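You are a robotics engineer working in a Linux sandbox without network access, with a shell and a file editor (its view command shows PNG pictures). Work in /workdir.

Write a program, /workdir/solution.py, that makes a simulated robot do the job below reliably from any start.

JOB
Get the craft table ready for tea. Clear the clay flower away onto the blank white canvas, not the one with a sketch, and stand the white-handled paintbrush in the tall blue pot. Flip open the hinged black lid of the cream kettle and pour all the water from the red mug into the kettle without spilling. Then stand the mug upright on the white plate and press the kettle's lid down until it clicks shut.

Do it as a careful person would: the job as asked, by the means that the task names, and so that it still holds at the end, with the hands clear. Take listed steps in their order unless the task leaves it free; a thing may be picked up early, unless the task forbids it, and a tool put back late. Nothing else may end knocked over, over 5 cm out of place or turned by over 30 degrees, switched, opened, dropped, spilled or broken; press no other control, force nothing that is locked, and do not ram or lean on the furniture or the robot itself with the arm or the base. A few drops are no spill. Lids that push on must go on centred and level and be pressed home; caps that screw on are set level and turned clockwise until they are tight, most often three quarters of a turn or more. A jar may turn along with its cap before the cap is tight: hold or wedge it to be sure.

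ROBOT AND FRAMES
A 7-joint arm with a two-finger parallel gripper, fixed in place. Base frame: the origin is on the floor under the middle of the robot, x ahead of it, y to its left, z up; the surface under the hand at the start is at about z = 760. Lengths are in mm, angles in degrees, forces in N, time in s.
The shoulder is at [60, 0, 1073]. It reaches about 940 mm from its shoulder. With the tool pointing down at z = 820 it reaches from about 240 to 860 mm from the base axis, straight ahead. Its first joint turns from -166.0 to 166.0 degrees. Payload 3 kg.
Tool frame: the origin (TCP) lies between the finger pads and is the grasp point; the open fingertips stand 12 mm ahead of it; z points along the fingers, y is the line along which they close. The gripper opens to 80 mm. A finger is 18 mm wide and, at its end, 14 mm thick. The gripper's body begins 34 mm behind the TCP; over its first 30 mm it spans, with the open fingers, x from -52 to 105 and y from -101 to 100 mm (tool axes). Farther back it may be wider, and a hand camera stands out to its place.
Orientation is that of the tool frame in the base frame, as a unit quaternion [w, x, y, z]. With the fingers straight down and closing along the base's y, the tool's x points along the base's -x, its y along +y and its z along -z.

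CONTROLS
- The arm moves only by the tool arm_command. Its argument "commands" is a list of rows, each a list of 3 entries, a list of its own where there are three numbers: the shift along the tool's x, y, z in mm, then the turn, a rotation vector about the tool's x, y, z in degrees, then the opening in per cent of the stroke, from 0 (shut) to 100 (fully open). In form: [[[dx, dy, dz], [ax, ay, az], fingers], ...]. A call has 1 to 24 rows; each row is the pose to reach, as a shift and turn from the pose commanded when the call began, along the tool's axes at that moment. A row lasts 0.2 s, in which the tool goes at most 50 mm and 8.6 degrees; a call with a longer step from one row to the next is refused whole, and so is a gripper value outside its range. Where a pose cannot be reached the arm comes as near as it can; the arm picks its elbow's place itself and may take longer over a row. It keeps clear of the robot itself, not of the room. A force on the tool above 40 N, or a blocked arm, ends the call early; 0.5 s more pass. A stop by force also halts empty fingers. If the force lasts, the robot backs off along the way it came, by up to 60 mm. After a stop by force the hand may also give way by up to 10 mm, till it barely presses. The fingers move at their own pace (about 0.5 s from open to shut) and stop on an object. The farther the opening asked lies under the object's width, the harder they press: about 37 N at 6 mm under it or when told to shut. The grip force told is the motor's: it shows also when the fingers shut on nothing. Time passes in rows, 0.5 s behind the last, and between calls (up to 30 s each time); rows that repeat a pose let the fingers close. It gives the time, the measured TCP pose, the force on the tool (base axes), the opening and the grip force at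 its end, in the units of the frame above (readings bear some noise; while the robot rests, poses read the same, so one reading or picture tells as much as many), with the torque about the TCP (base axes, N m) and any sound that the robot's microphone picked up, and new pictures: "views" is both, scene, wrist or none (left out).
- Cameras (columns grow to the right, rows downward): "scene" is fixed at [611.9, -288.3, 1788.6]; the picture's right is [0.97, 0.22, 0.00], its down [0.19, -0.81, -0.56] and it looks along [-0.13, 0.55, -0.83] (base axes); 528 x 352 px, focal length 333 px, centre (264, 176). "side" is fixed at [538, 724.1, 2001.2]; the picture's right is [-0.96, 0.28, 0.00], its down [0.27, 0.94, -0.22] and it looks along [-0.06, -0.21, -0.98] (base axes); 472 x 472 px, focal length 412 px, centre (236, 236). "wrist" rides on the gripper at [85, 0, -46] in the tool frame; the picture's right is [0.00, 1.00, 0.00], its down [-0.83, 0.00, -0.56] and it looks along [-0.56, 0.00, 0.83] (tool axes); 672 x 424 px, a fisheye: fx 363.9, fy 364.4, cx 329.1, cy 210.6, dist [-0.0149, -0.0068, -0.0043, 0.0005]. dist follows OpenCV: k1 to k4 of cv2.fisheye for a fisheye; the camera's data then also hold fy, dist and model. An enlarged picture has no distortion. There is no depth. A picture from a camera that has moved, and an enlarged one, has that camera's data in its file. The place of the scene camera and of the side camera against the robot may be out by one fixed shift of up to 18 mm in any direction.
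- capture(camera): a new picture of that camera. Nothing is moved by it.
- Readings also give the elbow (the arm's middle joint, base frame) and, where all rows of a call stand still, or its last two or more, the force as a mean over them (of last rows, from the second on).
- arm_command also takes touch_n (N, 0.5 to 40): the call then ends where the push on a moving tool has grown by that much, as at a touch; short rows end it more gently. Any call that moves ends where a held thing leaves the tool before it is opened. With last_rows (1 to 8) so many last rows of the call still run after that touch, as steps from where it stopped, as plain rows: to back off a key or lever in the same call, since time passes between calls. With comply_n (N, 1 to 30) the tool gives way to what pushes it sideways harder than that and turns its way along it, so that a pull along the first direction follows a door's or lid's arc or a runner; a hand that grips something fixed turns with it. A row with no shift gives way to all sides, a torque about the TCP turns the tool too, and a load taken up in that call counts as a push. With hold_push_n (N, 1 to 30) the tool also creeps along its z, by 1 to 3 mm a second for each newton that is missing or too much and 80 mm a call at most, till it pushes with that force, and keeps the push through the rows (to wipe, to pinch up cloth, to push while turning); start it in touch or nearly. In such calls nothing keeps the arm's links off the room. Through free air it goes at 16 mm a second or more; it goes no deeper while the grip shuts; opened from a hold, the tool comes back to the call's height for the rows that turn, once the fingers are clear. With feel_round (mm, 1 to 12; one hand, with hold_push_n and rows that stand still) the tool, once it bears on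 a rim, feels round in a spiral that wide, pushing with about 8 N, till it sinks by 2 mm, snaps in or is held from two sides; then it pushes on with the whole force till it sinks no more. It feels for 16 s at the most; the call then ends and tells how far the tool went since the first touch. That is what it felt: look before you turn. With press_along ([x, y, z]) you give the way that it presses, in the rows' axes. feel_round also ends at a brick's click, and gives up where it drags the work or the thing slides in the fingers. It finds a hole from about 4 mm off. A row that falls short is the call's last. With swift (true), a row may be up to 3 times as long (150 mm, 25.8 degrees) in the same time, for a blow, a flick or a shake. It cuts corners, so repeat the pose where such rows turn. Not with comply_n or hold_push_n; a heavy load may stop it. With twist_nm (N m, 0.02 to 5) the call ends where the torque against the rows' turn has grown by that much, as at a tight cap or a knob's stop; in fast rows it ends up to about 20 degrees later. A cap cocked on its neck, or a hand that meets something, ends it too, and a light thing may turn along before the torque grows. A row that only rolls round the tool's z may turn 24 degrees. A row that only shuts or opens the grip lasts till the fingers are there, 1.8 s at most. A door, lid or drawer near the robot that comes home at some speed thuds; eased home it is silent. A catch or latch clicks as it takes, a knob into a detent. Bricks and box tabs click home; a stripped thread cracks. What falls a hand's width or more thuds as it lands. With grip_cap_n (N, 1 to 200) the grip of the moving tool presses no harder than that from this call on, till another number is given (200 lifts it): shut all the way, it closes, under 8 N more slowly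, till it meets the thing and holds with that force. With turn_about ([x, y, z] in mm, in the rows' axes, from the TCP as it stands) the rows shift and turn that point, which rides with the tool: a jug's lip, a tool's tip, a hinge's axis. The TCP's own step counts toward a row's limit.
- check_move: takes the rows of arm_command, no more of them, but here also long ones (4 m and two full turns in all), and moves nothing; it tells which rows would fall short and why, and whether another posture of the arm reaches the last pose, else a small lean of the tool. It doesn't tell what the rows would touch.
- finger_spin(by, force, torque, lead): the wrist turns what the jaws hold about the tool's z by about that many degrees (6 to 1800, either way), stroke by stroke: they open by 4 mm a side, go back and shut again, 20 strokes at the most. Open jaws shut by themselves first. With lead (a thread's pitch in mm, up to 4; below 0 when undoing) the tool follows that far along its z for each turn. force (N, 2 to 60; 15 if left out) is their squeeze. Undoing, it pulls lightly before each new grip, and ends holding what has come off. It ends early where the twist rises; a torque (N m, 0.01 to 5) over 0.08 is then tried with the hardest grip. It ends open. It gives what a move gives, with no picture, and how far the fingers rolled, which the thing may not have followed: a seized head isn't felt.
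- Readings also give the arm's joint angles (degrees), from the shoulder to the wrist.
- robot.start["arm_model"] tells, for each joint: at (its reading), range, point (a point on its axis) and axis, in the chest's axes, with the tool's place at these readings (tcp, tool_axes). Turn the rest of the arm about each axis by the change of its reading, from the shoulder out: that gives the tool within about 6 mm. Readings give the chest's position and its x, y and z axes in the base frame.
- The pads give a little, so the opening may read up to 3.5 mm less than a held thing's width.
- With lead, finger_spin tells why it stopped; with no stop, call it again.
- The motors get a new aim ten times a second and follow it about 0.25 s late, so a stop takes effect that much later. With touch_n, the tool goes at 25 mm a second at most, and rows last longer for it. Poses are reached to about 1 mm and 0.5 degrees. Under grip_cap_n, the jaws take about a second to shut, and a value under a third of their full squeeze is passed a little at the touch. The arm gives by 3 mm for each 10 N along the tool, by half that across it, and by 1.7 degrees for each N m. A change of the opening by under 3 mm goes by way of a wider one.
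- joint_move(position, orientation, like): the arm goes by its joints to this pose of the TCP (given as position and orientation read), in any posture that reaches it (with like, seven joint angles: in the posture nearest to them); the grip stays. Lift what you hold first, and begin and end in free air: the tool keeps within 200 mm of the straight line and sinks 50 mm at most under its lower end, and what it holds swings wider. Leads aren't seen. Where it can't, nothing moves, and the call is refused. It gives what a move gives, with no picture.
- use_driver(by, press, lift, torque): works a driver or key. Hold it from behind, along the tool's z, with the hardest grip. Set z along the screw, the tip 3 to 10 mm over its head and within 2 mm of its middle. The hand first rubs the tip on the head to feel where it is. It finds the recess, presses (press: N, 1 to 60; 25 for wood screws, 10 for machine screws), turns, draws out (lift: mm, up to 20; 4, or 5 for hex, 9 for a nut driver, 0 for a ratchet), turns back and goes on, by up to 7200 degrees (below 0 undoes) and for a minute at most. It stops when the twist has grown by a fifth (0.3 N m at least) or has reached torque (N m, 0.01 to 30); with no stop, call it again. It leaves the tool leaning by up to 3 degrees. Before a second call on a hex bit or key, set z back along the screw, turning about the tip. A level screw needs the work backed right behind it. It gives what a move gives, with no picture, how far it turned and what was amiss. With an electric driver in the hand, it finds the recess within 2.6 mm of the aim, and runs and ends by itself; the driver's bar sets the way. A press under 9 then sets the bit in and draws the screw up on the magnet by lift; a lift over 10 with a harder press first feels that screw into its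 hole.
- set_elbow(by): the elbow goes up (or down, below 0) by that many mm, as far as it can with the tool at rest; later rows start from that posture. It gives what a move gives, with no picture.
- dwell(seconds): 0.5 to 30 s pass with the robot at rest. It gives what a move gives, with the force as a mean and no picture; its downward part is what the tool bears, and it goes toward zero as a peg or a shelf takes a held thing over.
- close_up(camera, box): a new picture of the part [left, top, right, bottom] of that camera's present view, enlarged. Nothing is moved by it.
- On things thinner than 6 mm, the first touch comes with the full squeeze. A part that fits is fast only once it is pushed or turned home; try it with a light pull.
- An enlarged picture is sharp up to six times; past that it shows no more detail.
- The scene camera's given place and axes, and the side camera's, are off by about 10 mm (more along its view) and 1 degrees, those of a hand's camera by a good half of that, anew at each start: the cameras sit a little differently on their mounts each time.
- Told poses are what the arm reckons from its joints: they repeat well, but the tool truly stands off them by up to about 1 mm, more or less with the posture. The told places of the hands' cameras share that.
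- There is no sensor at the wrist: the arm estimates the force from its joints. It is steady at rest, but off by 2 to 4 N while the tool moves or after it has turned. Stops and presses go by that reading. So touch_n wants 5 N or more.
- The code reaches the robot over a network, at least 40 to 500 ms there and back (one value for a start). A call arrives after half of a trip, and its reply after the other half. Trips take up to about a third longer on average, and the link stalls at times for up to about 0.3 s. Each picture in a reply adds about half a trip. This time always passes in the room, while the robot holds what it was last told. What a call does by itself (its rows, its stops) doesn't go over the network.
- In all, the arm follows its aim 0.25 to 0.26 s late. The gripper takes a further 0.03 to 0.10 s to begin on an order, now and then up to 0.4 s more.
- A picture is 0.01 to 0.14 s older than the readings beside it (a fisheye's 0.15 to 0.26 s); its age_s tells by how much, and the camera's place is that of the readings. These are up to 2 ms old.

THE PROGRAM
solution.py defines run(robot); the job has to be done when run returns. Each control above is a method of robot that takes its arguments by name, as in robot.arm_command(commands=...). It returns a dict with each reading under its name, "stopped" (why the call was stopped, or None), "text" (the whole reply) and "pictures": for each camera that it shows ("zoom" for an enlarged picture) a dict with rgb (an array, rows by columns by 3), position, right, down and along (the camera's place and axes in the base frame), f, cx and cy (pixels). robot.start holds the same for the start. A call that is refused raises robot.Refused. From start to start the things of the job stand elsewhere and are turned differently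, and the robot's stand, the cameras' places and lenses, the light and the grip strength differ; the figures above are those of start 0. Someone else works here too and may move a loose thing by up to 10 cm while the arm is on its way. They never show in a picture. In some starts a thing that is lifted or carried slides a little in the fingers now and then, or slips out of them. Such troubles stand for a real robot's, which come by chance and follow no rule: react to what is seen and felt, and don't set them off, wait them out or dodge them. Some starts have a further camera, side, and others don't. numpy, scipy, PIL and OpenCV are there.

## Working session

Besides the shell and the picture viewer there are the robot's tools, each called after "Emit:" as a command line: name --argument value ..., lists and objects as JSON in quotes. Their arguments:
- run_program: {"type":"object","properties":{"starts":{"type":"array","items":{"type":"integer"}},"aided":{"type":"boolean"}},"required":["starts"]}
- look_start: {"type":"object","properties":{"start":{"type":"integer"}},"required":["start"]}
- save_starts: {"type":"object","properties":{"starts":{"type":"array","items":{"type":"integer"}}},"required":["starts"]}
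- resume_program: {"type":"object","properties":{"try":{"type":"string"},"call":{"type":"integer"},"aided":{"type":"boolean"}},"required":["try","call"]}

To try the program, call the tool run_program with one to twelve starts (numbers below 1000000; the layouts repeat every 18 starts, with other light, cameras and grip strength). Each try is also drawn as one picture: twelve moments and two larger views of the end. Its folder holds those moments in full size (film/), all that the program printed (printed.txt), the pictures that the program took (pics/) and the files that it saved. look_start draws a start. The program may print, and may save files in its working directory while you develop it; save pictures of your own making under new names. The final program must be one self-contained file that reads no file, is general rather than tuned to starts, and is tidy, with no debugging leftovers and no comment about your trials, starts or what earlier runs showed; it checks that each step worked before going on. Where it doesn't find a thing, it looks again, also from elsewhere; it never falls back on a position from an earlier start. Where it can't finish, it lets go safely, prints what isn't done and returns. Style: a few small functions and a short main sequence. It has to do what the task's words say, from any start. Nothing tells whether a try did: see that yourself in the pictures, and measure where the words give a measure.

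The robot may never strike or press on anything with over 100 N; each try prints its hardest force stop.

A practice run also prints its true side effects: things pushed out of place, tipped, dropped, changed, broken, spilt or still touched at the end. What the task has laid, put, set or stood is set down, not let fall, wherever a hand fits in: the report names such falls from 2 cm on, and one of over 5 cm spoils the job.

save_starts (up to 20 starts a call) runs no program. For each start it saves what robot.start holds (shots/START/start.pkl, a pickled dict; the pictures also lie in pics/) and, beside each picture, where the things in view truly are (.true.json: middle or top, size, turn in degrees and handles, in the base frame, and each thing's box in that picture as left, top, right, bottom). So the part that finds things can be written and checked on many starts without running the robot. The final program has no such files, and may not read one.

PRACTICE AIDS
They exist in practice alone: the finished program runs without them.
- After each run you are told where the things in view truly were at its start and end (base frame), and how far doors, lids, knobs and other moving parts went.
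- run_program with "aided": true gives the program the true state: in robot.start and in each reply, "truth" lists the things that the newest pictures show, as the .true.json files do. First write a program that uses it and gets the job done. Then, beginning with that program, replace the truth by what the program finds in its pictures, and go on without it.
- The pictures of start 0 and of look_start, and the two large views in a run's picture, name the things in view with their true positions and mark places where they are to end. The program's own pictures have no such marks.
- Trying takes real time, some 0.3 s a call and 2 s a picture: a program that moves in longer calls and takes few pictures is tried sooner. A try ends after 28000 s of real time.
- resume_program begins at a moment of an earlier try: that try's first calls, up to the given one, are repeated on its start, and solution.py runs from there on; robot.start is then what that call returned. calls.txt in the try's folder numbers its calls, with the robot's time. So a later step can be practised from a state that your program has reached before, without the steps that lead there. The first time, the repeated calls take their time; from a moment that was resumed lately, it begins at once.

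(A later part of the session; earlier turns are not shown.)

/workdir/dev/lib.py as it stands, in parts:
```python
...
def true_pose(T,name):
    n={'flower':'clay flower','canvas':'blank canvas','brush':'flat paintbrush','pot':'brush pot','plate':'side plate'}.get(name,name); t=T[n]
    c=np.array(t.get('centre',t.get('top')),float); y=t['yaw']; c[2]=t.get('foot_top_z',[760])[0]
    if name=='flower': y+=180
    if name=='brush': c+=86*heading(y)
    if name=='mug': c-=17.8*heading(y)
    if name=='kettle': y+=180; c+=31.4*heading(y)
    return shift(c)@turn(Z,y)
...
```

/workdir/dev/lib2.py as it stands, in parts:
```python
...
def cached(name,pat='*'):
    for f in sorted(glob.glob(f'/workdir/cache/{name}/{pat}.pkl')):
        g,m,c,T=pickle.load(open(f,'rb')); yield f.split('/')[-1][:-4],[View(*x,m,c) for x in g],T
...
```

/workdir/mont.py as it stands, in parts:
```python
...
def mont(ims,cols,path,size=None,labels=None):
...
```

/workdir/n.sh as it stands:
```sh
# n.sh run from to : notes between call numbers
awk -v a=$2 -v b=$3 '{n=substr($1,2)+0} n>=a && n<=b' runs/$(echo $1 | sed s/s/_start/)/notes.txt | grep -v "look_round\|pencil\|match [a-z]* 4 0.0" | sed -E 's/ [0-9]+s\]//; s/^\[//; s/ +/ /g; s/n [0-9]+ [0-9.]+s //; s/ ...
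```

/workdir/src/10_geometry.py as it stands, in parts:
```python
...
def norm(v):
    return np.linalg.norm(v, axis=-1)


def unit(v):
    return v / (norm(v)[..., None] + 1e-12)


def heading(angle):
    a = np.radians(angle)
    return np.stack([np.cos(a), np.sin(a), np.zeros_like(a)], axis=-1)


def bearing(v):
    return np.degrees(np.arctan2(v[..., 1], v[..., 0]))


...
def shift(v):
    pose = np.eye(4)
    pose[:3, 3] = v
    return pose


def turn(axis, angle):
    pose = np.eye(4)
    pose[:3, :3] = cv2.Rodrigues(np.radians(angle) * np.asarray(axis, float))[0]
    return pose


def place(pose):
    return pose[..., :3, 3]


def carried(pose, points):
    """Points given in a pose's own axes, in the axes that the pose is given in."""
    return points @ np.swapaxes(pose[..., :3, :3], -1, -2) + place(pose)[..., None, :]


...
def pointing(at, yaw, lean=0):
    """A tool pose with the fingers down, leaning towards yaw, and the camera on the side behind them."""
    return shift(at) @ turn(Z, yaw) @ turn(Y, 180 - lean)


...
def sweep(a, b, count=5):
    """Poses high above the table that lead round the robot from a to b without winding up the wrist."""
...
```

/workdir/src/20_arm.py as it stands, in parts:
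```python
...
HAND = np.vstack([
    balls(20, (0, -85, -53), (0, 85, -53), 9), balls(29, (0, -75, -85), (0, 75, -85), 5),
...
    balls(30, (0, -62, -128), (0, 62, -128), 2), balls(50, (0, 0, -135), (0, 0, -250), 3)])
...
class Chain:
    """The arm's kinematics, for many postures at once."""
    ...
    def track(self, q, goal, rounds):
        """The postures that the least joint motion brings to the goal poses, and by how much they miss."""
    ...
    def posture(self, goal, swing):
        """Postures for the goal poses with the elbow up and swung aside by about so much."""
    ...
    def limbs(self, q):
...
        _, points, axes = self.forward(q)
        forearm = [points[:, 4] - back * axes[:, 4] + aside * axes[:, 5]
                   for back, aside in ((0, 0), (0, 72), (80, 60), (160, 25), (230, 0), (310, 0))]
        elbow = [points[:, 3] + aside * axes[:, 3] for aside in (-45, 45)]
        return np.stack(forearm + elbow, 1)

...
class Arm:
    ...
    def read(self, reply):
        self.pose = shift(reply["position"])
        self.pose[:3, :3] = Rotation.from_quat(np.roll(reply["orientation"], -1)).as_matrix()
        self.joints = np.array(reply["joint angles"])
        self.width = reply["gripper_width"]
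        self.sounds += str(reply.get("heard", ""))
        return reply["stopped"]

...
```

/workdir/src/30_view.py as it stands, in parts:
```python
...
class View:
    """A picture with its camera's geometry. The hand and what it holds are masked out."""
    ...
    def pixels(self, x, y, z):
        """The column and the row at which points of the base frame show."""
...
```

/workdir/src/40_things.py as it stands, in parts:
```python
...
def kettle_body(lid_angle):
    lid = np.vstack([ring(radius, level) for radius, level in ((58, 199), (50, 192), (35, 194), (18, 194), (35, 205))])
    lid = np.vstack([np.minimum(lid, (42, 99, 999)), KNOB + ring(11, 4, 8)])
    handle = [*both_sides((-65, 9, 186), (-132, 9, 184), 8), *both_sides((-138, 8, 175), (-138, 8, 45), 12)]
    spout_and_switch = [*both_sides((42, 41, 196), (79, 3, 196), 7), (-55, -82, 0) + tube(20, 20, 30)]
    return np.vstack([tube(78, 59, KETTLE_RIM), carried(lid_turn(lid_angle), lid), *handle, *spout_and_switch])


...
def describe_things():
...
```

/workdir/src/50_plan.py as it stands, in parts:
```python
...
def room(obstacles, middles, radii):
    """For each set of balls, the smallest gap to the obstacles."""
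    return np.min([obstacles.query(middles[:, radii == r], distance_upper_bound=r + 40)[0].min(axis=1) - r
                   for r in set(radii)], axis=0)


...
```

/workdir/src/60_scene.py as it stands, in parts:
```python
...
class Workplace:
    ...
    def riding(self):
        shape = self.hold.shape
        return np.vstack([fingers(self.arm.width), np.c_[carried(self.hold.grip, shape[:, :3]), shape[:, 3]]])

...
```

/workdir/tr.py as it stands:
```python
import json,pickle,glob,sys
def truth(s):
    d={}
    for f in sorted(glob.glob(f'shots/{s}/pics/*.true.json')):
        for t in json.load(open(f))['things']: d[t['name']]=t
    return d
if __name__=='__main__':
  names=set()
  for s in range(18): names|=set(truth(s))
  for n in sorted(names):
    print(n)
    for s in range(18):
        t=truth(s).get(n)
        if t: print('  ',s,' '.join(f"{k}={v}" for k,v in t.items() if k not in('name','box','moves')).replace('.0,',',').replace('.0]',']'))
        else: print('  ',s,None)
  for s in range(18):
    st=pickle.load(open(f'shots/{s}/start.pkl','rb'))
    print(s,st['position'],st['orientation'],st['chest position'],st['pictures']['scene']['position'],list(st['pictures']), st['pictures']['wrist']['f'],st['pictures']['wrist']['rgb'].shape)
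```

```bash
cd /workdir && export OMP_NUM_THREADS=1 OPENBLAS_NUM_THREADS=1 && cat > dev/t25.py <<'E'
exec(open('/workdir/dev/lib2.py').read())
th=describe_things()[2]; ims=[]; lab=[]; D=[]
for i,vs,T in cached('pot'):
    v=vs[0]
    if len(v.riding)<20: continue
    load=v.riding[6:-9,:3]; d=unit(load[0]-load[-1]); a0=np.degrees(np.arctan2(d[2],d[0])); piv=load[0]-d*(load[0]@d)
    rel=carried(np.linalg.inv(v.tool),np.array([T['flat paintbrush']['centre']],float))[0]-piv
    a=a0 if abs(np.cross(rel,d)[1])<6 else np.degrees(np.arctan2(rel[2],rel[0]))
    d=np.array([np.cos(np.radians(a)),0,np.sin(np.radians(a))]); L=norm(load[0]-piv)
    P=piv+(L-np.arange(0,130,.25))[:,None,None]*d+np.arange(-7,7,.125)[None,:,None]*Y
    ims.append(cv2.remap(v.rgb,*v.pixels(*np.moveaxis(carried(v.tool,P),-1,0)),cv2.INTER_LINEAR)); lab.append('%.0f'%a); D.append((i,v,piv,a0,a,L))
pickle.dump([(i,(v.picture,v.tool,v.riding),v.pose,v.layers,*r) for i,v,*r in D],open('/tmp/brush.pkl','wb'))
mont(ims,len(ims),'/workdir/v/a.png',(56,400),lab)
E
python dev/t25.py
```

```text
(no output)
```

View /workdir/v/a.png

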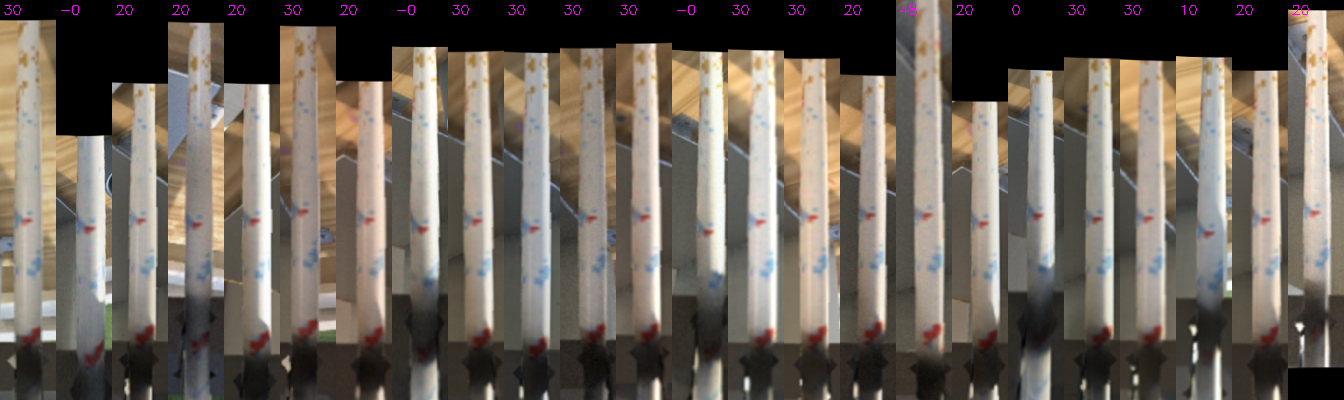

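```bash
cd /workdir && export OMP_NUM_THREADS=1 OPENBLAS_NUM_THREADS=1 && cat > dev/t26.py <<'E'
exec(open('/workdir/dev/lib2.py').read())
D=[]
for i,x,pose,layers,piv,a0,a,L in pickle.load(open('/tmp/brush.pkl','rb')):
    v=View(*x,np.zeros(6),np.ones(3)); v.pose=pose; v.layers=layers; D.append((i,v,piv,a0,a,L))
def contrast(v): return np.sqrt(norm(cv2.Sobel(cv2.GaussianBlur(v.layers[...,:3],(0,0),0.7,sigmaY=2),-1,1,0)))
S=np.arange(20,95,10); W=[]
for i,v,piv,a0,a,L in D:
    d=np.array([np.cos(np.radians(a)),0,np.sin(np.radians(a))]); y=np.arange(-6,6,.05)
    P=piv+(L-S)[:,None,None]*d+y[None,:,None]*Y; c=cv2.remap(contrast(v),*v.pixels(*np.moveaxis(carried(v.tool,P),-1,0)),cv2.INTER_CUBIC)
    l=y[np.argmax(c*(y<-1.2),1)]; r=y[np.argmax(c*(y>1.8),1)]; W.append(np.where(c.max(1)>0,(r-l)/2,np.nan))
print(S,np.nanmedian(W,0)); R=np.nanmedian(W,0)
def fit(v,piv,L):
    C=contrast(v); s=np.arange(5,min(100,L-22),1.5); rad=np.interp(s,(0,70,100),(R[0]-(R[5]-R[0])*.4,R[5],R[5]+.05)); out=[]
    offs=np.array([np.linspace(b+e,b,len(s)) for b in np.arange(-1.5,2.5,.1) for e in np.arange(-1.5,1.6,.25)])
    A=np.arange(-10,66,2)
    for a in A:
        d=np.array([np.cos(np.radians(a)),0,np.sin(np.radians(a))]); e=[]
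        for side in(-1,1):
            P=piv+(L-s)[:,None]*d+(offs+side*rad)[...,None]*Y
            e.append(cv2.remap(C,*v.pixels(*np.moveaxis(carried(v.tool,P),-1,0)),cv2.INTER_LINEAR,borderValue=np.nan))
        out.append(np.nanmean(e[0]+e[1],1).max())
    return A[np.argmax(out)]
print([(round(a),int(fit(v,piv,L))) for i,v,piv,a0,a,L in D])
E
python dev/t26.py
```

```text
[20 30 40 50 60 70 80 90] [2.86 2.94 3.12 3.27 3.44 3.57 3.6  3.52]
[(30, 32), (0, -2), (20, 26), (20, 22), (20, 18), (30, 28), (20, 20), (0, 0), (30, 30), (30, 30), (30, 32), (30, 30), (0, 2), (30, 30), (30, 30), (20, 24), (48, 46), (20, 22), (0, 2), (30, 32), (30, 30), (10, 10), (20, 22), (20, 24)]
```

```bash
cd /workdir && echo 21; sh n.sh 011s21 290 420 | grep -v "TRUTH kettle lid\|match lid\|200}" | head -32; echo 29; sh n.sh 011s29 285 330 | head -16;  grep -h "TRUTH kettle \[" runs/011_start{9,12,14,20}/notes.txt | cut -c1-100; grep -B3 "flower was not seen" runs/011*/notes.txt -h | grep "match"| cut -c1-70
```

```text
21
297 match mug 4 0.461 err(-0.2,1.4,0|0.9)
299 plan mug pick_up pref 1.1 effort 0.2 miss 0 gap 22 twist 95 lean 22 [385. 88. 848.]
304 match mug 1 0.468 err(-1,1.4,0|-0.7)
309 INHAND mug [26.7 47.6 29.9] tilt 2 z 858 w 6.3
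311 plan kettle pour_water pref 4.2 effort 0 miss 0 gap 27 twist 124 lean -96 [ 439. 450. 1121.]
317 mug in hand turned 2; tilt est 2 true 1
317 match kettle 1 0.147 err(2.5,-0.6,0|-0.2)
318 INHAND mug [26.2 48.1 34.1] tilt 4 z 1134 w 6.1
320 INHAND mug [18.9 48.6 37.2] tilt 59 z 1107 w 5.7
321 INHAND mug [-0.5 46.9 41.7] tilt 55 z 1107 w 5.7
322 INHAND mug [-7.3 48.6 36.2] tilt 62 z 1116 w 5.7
325 mug in hand turned 50; tilt est 68 true 62
325 SETBACK the mug turned in the fingers and was not tipped far enough
329 plan kettle pour_water pref 4.2 effort 105.2 miss 0 gap -14 twist 86 lean -144 [ 457. 436. 1119.]
335 mug in hand turned 4; tilt est 4 true 6
335 match kettle 1 0.103 err(0.9,-0.6,0|-0.2)
340 TRUTH kettle [400,389,858] -138 -> [397,383,858] -132 tilt 0 
340 TRUTH kettle switch [318,444,782] None -> [308,429,783] None tilt None 0.0
340 arm {} z 1129 w 5.7 F [5.8,-2,-8.4] row 15: the force on the tool passed its limit at 40 N (the 
343 INHAND mug [-9.2 48.9 42.4] tilt 4 z 1087 w 5.7
344 plan kettle pour_water pref 24.2 effort 137.5 miss 0 gap -19 twist 77 lean -148 [ 462. 428. 1121.]
349 mug in hand turned 2; tilt est 2 true 1
349 match kettle 1 0.064 err(-0.6,-3.9,0|-2.6)
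354 TRUTH kettle switch [311,428,782] None -> [315,429,782] None tilt None 0.0
357 mug in hand turned 0; tilt est 117 true 116
358 INHAND mug [-12.4 49. 41.8] tilt 90 z 1133 w 5.9
360 ===== pour_water True
361 plan plate put_on pref 0.4 effort 286.6 miss 1.2 gap -34 twist 129 lean -28 [417. 773. 853.]
367 mug in hand turned 4; tilt est 4 true 6
367 match plate 1 0.603 err(-1.4,1.6,0|0)
369 arm {touch_n: 6} z 855.1 w 5.7 F [-0.7,-0.4,1.8] row 15: touch 
374 match mug 1 0.143 err(0.7,0.1,-1|7.8)
29
287 ===== pour_water True
288 plan plate put_on pref 0.3 effort 663.3 miss 0.3 gap -46 twist 10 lean 30 [466. 794. 851.]
294 mug in hand turned 0; tilt est 0 true 1
294 match plate 1 0.615 err(-0.4,0.8,0|0)
295 TRUTH kettle lid [380,559,1016] None -> [405,561,1017] None tilt None 82.0
295 TRUTH kettle [358,560,858] -4 -> [391,590,860] -68 tilt 4 
296 arm {touch_n: 6} z 875.7 w 6.3 F [2.5,1.4,-2] row 3: touch 
297 arm {touch_n: 8} z 874.8 w 6.3 F [0.6,2.1,-3.5] row 3: touch 
298 TRUTH mug [416,800,837] -152 -> [422,805,814] -152 tilt 0 
299 TRUTH kettle switch [376,462,782] None -> [306,548,782] None tilt None 0.0
300 TRUTH kettle lid [400,561,1017] None -> [370,582,1016] None tilt None 81.9
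300 TRUTH kettle [395,589,859] -78 -> [351,592,858] -28 tilt 0 
300 TRUTH kettle switch [306,548,782] None -> [327,495,782] None tilt None 0.0
302 match mug 1 0.138 err(-18.2,-17.2,11|-2.9)
302 SETBACK the mug was not seen on the plate
318 match plate 4 0.177 err(0.4,1.2,0|0)
[326 642s]    TRUTH kettle [372.0, 399.0, 858.0] 101.0 -> [376.0, 395.0, 858.0] 97.0 tilt 0 
[375 618s]    TRUTH kettle [330.0, 394.0, 859.0] 86.0 -> [327.0, 389.0, 859.0] 91.0 tilt 1 
[371 563s]    TRUTH kettle [391.0, 448.0, 858.0] 94.0 -> [388.0, 451.0, 859.0] 97.0 tilt 0 
[372 567s]    TRUTH kettle [388.0, 451.0, 859.0] 97.0 -> [393.0, 444.0, 858.0] 90.0 tilt 0 
[110 163s] match canvas 1 0.863 err(0.0,0.6,0|-0.6)
[117 177s] match flower 1 0.247 err(-6.5,-2.6,0|0.5)
[94 156s] match canvas 1 0.894 err(-1.2,0.8,0|0.1)
[101 171s] match flower 1 0.281 err(-6.9,-1.2,0|1.6)
[112 155s] match canvas 1 0.873 err(-1.8,-1.2,0|0.0)
[119 169s] match flower 1 0.217 err(-7.7,-1.4,0|-2.3)
```

```bash
cd /workdir && export OMP_NUM_THREADS=1 OPENBLAS_NUM_THREADS=1 && grep -h "plan mug pick_up" runs/011_start{13,24}/notes.txt | cut -c1-140; cat > dev/t27.py <<'E'
exec(open('/workdir/dev/lib2.py').read())
from tr import truth
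for n in (11,1,8,2,6,13):
    st=pickle.load(open(f'/workdir/shots/{n}/start.pkl','rb')); T=truth(n); c=Chain(st); K=cKDTree(carried(true_pose(T,'kettle'),kettle_body(82))); P=place(true_pose(T,'plate'))+6*Z
    print(n,end=' ')
    for lean,depth in ((14,24),(22,21),(30,16),(38,10)):
      for side in (-1,1):
        O=[(tw,d,sw) for tw in range(-90,91,10) for d in range(90,271,45) for sw in (-70,-35,0,35,70)]
        G=np.array([shift(P+22*heading(bearing(P)+d))@turn(Z,bearing(P)+tw)@pointing((0,side*37,95-depth),0,lean) for tw,d,sw in O])
        q,m=c.track(c.posture(np.array([sweep(g,g,1)[0] for g in G]),np.array(O)[:,2]),G,25)
        gap=np.minimum(room(K,carried(G,HAND[:,:3]),HAND[:,3]),room(K,c.limbs(q),LIMB_RADII)); gap=np.where((m<1)&(q[:,3]>32),np.minimum(gap,40),-99); k=gap.argmax()
        print('l%d s%+d: %.0f %s'%(lean,side,gap[k],O[k] if gap[k]<30 else ''),end=' | ')
    print()
print(T['mug']['size'],T['side plate']['size'])
E
python dev/t27.py
```

```text
[574 776s] plan mug pick_up n 96 0.1s pref 2.8 effort 0.6 miss 0.0 gap 22 twist -122 lean 22 [343. 139. 848.]
[256 409s] plan mug pick_up n 96 0.1s pref 2.3 effort 2.1 miss 0.0 gap 19 twist -116 lean 30 [382.  52. 848.]
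11 l14 s-1: -99 (-90, 90, -70) | l14 s+1: -99 (-90, 90, -70) | l22 s-1: 20 (-60, 180, 35) | l22 s+1: 10 (10, 135, 70) | l30 s-1: 24 (-60, 135, 70) | l30 s+1: 6 (-10, 135, -70) | l38 s-1: 32  | l38 s+1: 4 (-30, 180, -70) | 
1 l14 s-1: 40  | l14 s+1: 40  | l22 s-1: 40  | l22 s+1: 40  | l30 s-1: 40  | l30 s+1: 40  | l38 s-1: 40  | l38 s+1: 40  | 
8 l14 s-1: -99 (-90, 90, -70) | l14 s+1: -99 (-90, 90, -70) | l22 s-1: 40  | l22 s+1: 40  | l30 s-1: 40  | l30 s+1: 40  | l38 s-1: 40  | l38 s+1: 40  | 
2 l14 s-1: 40  | l14 s+1: 40  | l22 s-1: 40  | l22 s+1: 40  | l30 s-1: 40  | l30 s+1: 40  | l38 s-1: 40  | l38 s+1: 40  | 
6 l14 s-1: 40  | l14 s+1: 40  | l22 s-1: 40  | l22 s+1: 40  | l30 s-1: 40  | l30 s+1: 40  | l38 s-1: 40  | l38 s+1: 40  | 
13 l14 s-1: 40  | l14 s+1: 40  | l22 s-1: 40  | l22 s+1: 40  | l30 s-1: 40  | l30 s+1: 40  | l38 s-1: 40  | l38 s+1: 40  | 
[116.0, 78.0, 95.0] [200.0, 197.0, 20.0]
```

```bash
cd /workdir && ls && cat mk.sh && wc -l src/*.py && cat src/00* src/10_geometry.py src/20_arm.py
```

```text
__pycache__
cache
dev
mk.sh
mock.sh
mont.py
n.sh
nt.sh
pics
runs
shots
solution.py
src
start0
tr.py
v
cat /workdir/src/*.py $1 > /workdir/solution.py && python -m py_compile /workdir/solution.py && wc -l /workdir/solution.py
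  130 src/10_geometry.py
  142 src/20_arm.py
  133 src/30_view.py
  267 src/40_things.py
   42 src/50_plan.py
  205 src/60_scene.py
  283 src/70_steps.py
 1202 total
"""Gets the craft table ready for tea. Lengths are in mm, angles in degrees, poses are 4 x 4 matrices."""
import itertools
from collections import namedtuple

import cv2
import numpy as np
from scipy import ndimage
from scipy.optimize import least_squares
from scipy.spatial import cKDTree
from scipy.spatial.transform import Rotation

TABLE = 760.0
TRAVEL_HEIGHT = TABLE + 420
REACH = 1080
X, Y, Z = np.eye(3)


class Setback(Exception):
    """A step did not work out."""


class Blocked(Setback):
    """The arm did not get to where it was sent."""


def require(condition, trouble):
    if not condition:
        raise Setback(trouble)


# ---------------------------------------------------------------- geometry

def norm(v):
    return np.linalg.norm(v, axis=-1)


def unit(v):
    return v / (norm(v)[..., None] + 1e-12)


def heading(angle):
    a = np.radians(angle)
    return np.stack([np.cos(a), np.sin(a), np.zeros_like(a)], axis=-1)


def bearing(v):
    return np.degrees(np.arctan2(v[..., 1], v[..., 0]))


def wrapped(angle):
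    return (angle + 180) % 360 - 180


def shift(v):
    pose = np.eye(4)
    pose[:3, 3] = v
    return pose


def turn(axis, angle):
    pose = np.eye(4)
    pose[:3, :3] = cv2.Rodrigues(np.radians(angle) * np.asarray(axis, float))[0]
    return pose


def place(pose):
    return pose[..., :3, 3]


def carried(pose, points):
    """Points given in a pose's own axes, in the axes that the pose is given in."""
    return points @ np.swapaxes(pose[..., :3, :3], -1, -2) + place(pose)[..., None, :]


def between(a, b, part):
    """The poses this part of the way from the poses a to the poses b."""
    spin = Rotation.from_matrix(np.swapaxes(a[..., :3, :3], -1, -2) @ b[..., :3, :3]).as_rotvec()
    pose = a + (b - a) * part
    pose[..., :3, :3] = a[..., :3, :3] @ Rotation.from_rotvec(spin * part).as_matrix()
    return pose


def apart(a, b):
    """The distance and the angle between poses."""
    cosine = ((a[..., :3, :3] * b[..., :3, :3]).sum(axis=(-1, -2)) - 1) / 2
    return norm(place(b) - place(a)), np.degrees(np.arccos(np.clip(cosine, -1, 1)))


def duration(a, b):
    """How many rows it takes from pose to pose at an easy pace."""
    distance, angle = apart(a, b)
    return np.hypot(distance / 30, angle / 5)


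def pointing(at, yaw, lean=0):
    """A tool pose with the fingers down, leaning towards yaw, and the camera on the side behind them."""
    return shift(at) @ turn(Z, yaw) @ turn(Y, 180 - lean)


def raised(pose, by):
    return shift(by * Z) @ pose


def backed(pose, by):
    return pose @ shift(-by * Z)


def yaw_and_lean(pose):
    yaw = bearing(pose[:3, 1]) - 90
    return yaw, np.degrees(np.arctan2(pose[:3, 2] @ heading(yaw), -pose[2, 2]))


def sweep(a, b, count=5):
    """Poses high above the table that lead round the robot from a to b without winding up the wrist."""
    def polar(pose):
        around, (yaw, lean) = bearing(place(pose)), yaw_and_lean(pose)
        return around, np.clip(norm(pose[:2, 3]), 380, 620), max(pose[2, 3], TRAVEL_HEIGHT), wrapped(yaw - around), lean

    return [pointing(radius * heading(around) + height * Z, around + twist, lean)
            for around, radius, height, twist, lean in np.linspace(polar(a), polar(b), count)]


def ring(radius, height, count=36, first=0, last=360):
    return radius * heading(first + (np.arange(count) + 0.5) * (last - first) / count) + height * Z


def balls(radius, a, b=None, count=1):
    """A row of balls, each as x, y, z and radius."""
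    return np.c_[np.linspace(a, a if b is None else b, count), np.full(count, radius)]


# ---------------------------------------------------------------- the arm

CAMERA = balls(23, (94, 0, -72))
HAND = np.vstack([
    balls(20, (0, -85, -53), (0, 85, -53), 9), balls(29, (0, -75, -85), (0, 75, -85), 5),
    balls(18, (-40, 0, -62), (-40, 0, -82), 2), CAMERA, balls(12, (60, 0, -90)),
    balls(30, (0, -62, -128), (0, 62, -128), 2), balls(50, (0, 0, -135), (0, 0, -250), 3)])
LIMB_RADII = np.array([58, 58, 58, 58, 70, 70, 95, 95])


def fingers(width):
    return np.vstack([balls(10, (0, side * (width / 2 + 7), 3), (0, side * (width / 2 + 17), -27), 3)
                      for side in (-1, 1)])


class Chain:
    """The arm's kinematics, for many postures at once."""

    def __init__(self, start):
        model = start["arm_model"]
        chest = shift(start["chest position"])
        chest[:3, :3] = np.transpose(start["chest axes"])
        tool = shift(model["tcp"])
        tool[:3, :3] = np.transpose(model["tool_axes"])
        self.tool = chest @ tool
        self.points = carried(chest, np.array(model["point"]))
        self.axes = unit(np.array(model["axis"])) @ chest[:3, :3].T
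        self.at = np.array(model["at"])
        self.low, self.high = np.transpose(model["range"])

    def forward(self, q):
        """The tool's pose, and a point and an axis for each joint."""
        link = np.tile(np.eye(4), (len(q), 1, 1))
        points, axes = [], []
        for point, axis, angle in zip(self.points, self.axes, np.radians(q - self.at).T[..., None, None]):
            points.append(link[:, :3, :3] @ point + place(link))
            axes.append(link[:, :3, :3] @ axis)
            k = np.cross(np.eye(3), axis)
            link[:, :3, :3] = link[:, :3, :3] @ (np.eye(3) + np.sin(angle) * k + (1 - np.cos(angle)) * (k @ k))
            link[:, :3, 3] = points[-1] - link[:, :3, :3] @ point
        return link @ self.tool, np.stack(points, 1), np.stack(axes, 1)

    def track(self, q, goal, rounds):
        """The postures that the least joint motion brings to the goal poses, and by how much they miss."""
        for _ in range(rounds):
            tool, points, axes = self.forward(q)
            spin = Rotation.from_matrix(goal[:, :3, :3] @ np.swapaxes(tool[:, :3, :3], 1, 2)).as_rotvec()
            error = np.c_[(place(goal) - place(tool)) / 300, spin]
            effect = np.concatenate([np.cross(axes, place(tool)[:, None] - points) / 300, axes], axis=2)
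            step = effect @ np.linalg.solve(np.swapaxes(effect, 1, 2) @ effect + 1e-3 * np.eye(6), error[..., None])
            step = np.degrees(step[..., 0])
            q = np.clip(q + step / np.maximum(1, norm(step) / 30)[:, None], self.low, self.high)
        return q, 300 * norm(error)

    def posture(self, goal, swing):
        """Postures for the goal poses with the elbow up and swung aside by about so much."""
        towards = bearing(place(goal) - 150 * goal[:, :3, 2] - self.points[0])
        yaw = np.degrees(np.arctan2(-goal[:, 1, 0] - goal[:, 0, 1], goal[:, 1, 1] - goal[:, 0, 0]))
        middle = (self.low[6] + self.high[6]) / 2
        q = np.tile([0.0, 0, 0, 110, 0, 70, 0], (len(goal), 1))
        q[:, 0], q[:, 2], q[:, 6] = towards + swing, -swing, wrapped(towards - yaw - middle) + middle
        return self.track(q, goal, 14)[0]

    def limbs(self, q):
        """The middles of balls that cover the arm from the wrist to the elbow."""
        _, points, axes = self.forward(q)
        forearm = [points[:, 4] - back * axes[:, 4] + aside * axes[:, 5]
                   for back, aside in ((0, 0), (0, 72), (80, 60), (160, 25), (230, 0), (310, 0))]
        elbow = [points[:, 3] + aside * axes[:, 3] for aside in (-45, 45)]
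        return np.stack(forearm + elbow, 1)

    def strain(self, q):
        """Zero for an easy posture; it grows near the joints' stops, at full stretch and with the elbow far back."""
        room = np.minimum(q - self.low, self.high - q).min(axis=1)
        return sum(np.maximum(0, lack) ** 2 for lack in (1 - room / 12, (42 - q[:, 3]) / 12, (-50 - q[:, 1]) / 12))


class Arm:
    """Moves the tool to poses in the base frame and keeps the newest reading."""

    def __init__(self, robot):
        self.robot = robot
        self.chain = Chain(robot.start)
        self.opening = 100.0
        self.sounds = ""
        self.read(robot.start)

    def read(self, reply):
        self.pose = shift(reply["position"])
        self.pose[:3, :3] = Rotation.from_quat(np.roll(reply["orientation"], -1)).as_matrix()
        self.joints = np.array(reply["joint angles"])
        self.width = reply["gripper_width"]
        self.sounds += str(reply.get("heard", ""))
        return reply["stopped"]

    def call(self, control, **arguments):
        """Gives the reason if the call was stopped or refused."""
        try:
            return self.read(control(**arguments))
        except self.robot.Refused as refusal:
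            return str(refusal)

    def rows(self, poses, **options):
        steps = np.linalg.inv(self.pose) @ np.array(poses)
        spins = Rotation.from_matrix(steps[:, :3, :3]).as_rotvec(degrees=True)
        rows = [[step.tolist(), spin.tolist(), self.opening] for step, spin in zip(place(steps), spins)]
        return self.call(self.robot.arm_command, commands=rows, **options)

    def move(self, *goals, pace=1.0):
        """Goes straight from goal to goal, starting and stopping softly."""
        way = np.array([self.pose, *goals])
        times = np.cumsum([0, *(duration(way[:-1], way[1:]) / pace + 0.01)])
        count = int(times[-1]) + 2
        calls = -(-count // 24)
        ease = (1 - np.cos(np.linspace(0, np.pi, -(-count // calls) + 1)[1:])) / 2
        for call in range(calls):
            marks = np.interp((call + ease) / calls * times[-1], times, np.arange(len(way))) - 1e-9
            poses = [between(way[int(mark)], way[int(mark) + 1], mark % 1) for mark in marks]
            stopped = self.rows(poses)
            if stopped or max(apart(self.pose, poses[-1])) > 10:
                raise Blocked(stopped or "the arm fell short")

    def feel(self, goal, force=7):
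        """Creeps towards the goal; tells whether something was touched on the way."""
        count = int(np.clip(apart(self.pose, goal)[0] / 2, 2, 24))
        parts = np.linspace(0, 1, count + 1)[1:]
        return bool(self.rows([between(self.pose, goal, part) for part in parts], touch_n=force))

    def jaws(self, width, force=200):
        self.opening = float(np.clip(width / 0.8, 0, 100))
        self.rows([self.pose] * 2, grip_cap_n=force)

    def raise_elbow(self):
        self.call(self.robot.set_elbow, by=300)

    def swing_to(self, goal, posture):
        """Goes by the joints into a given posture, or else straight to its pose."""
        quaternion = np.roll(Rotation.from_matrix(goal[:3, :3]).as_quat(), 1)
        if self.call(self.robot.joint_move, position=place(goal).tolist(), orientation=quaternion.tolist(),
                     like=posture.tolist()):
            self.move(goal)cat: 'src/00*': No such file or directory
```

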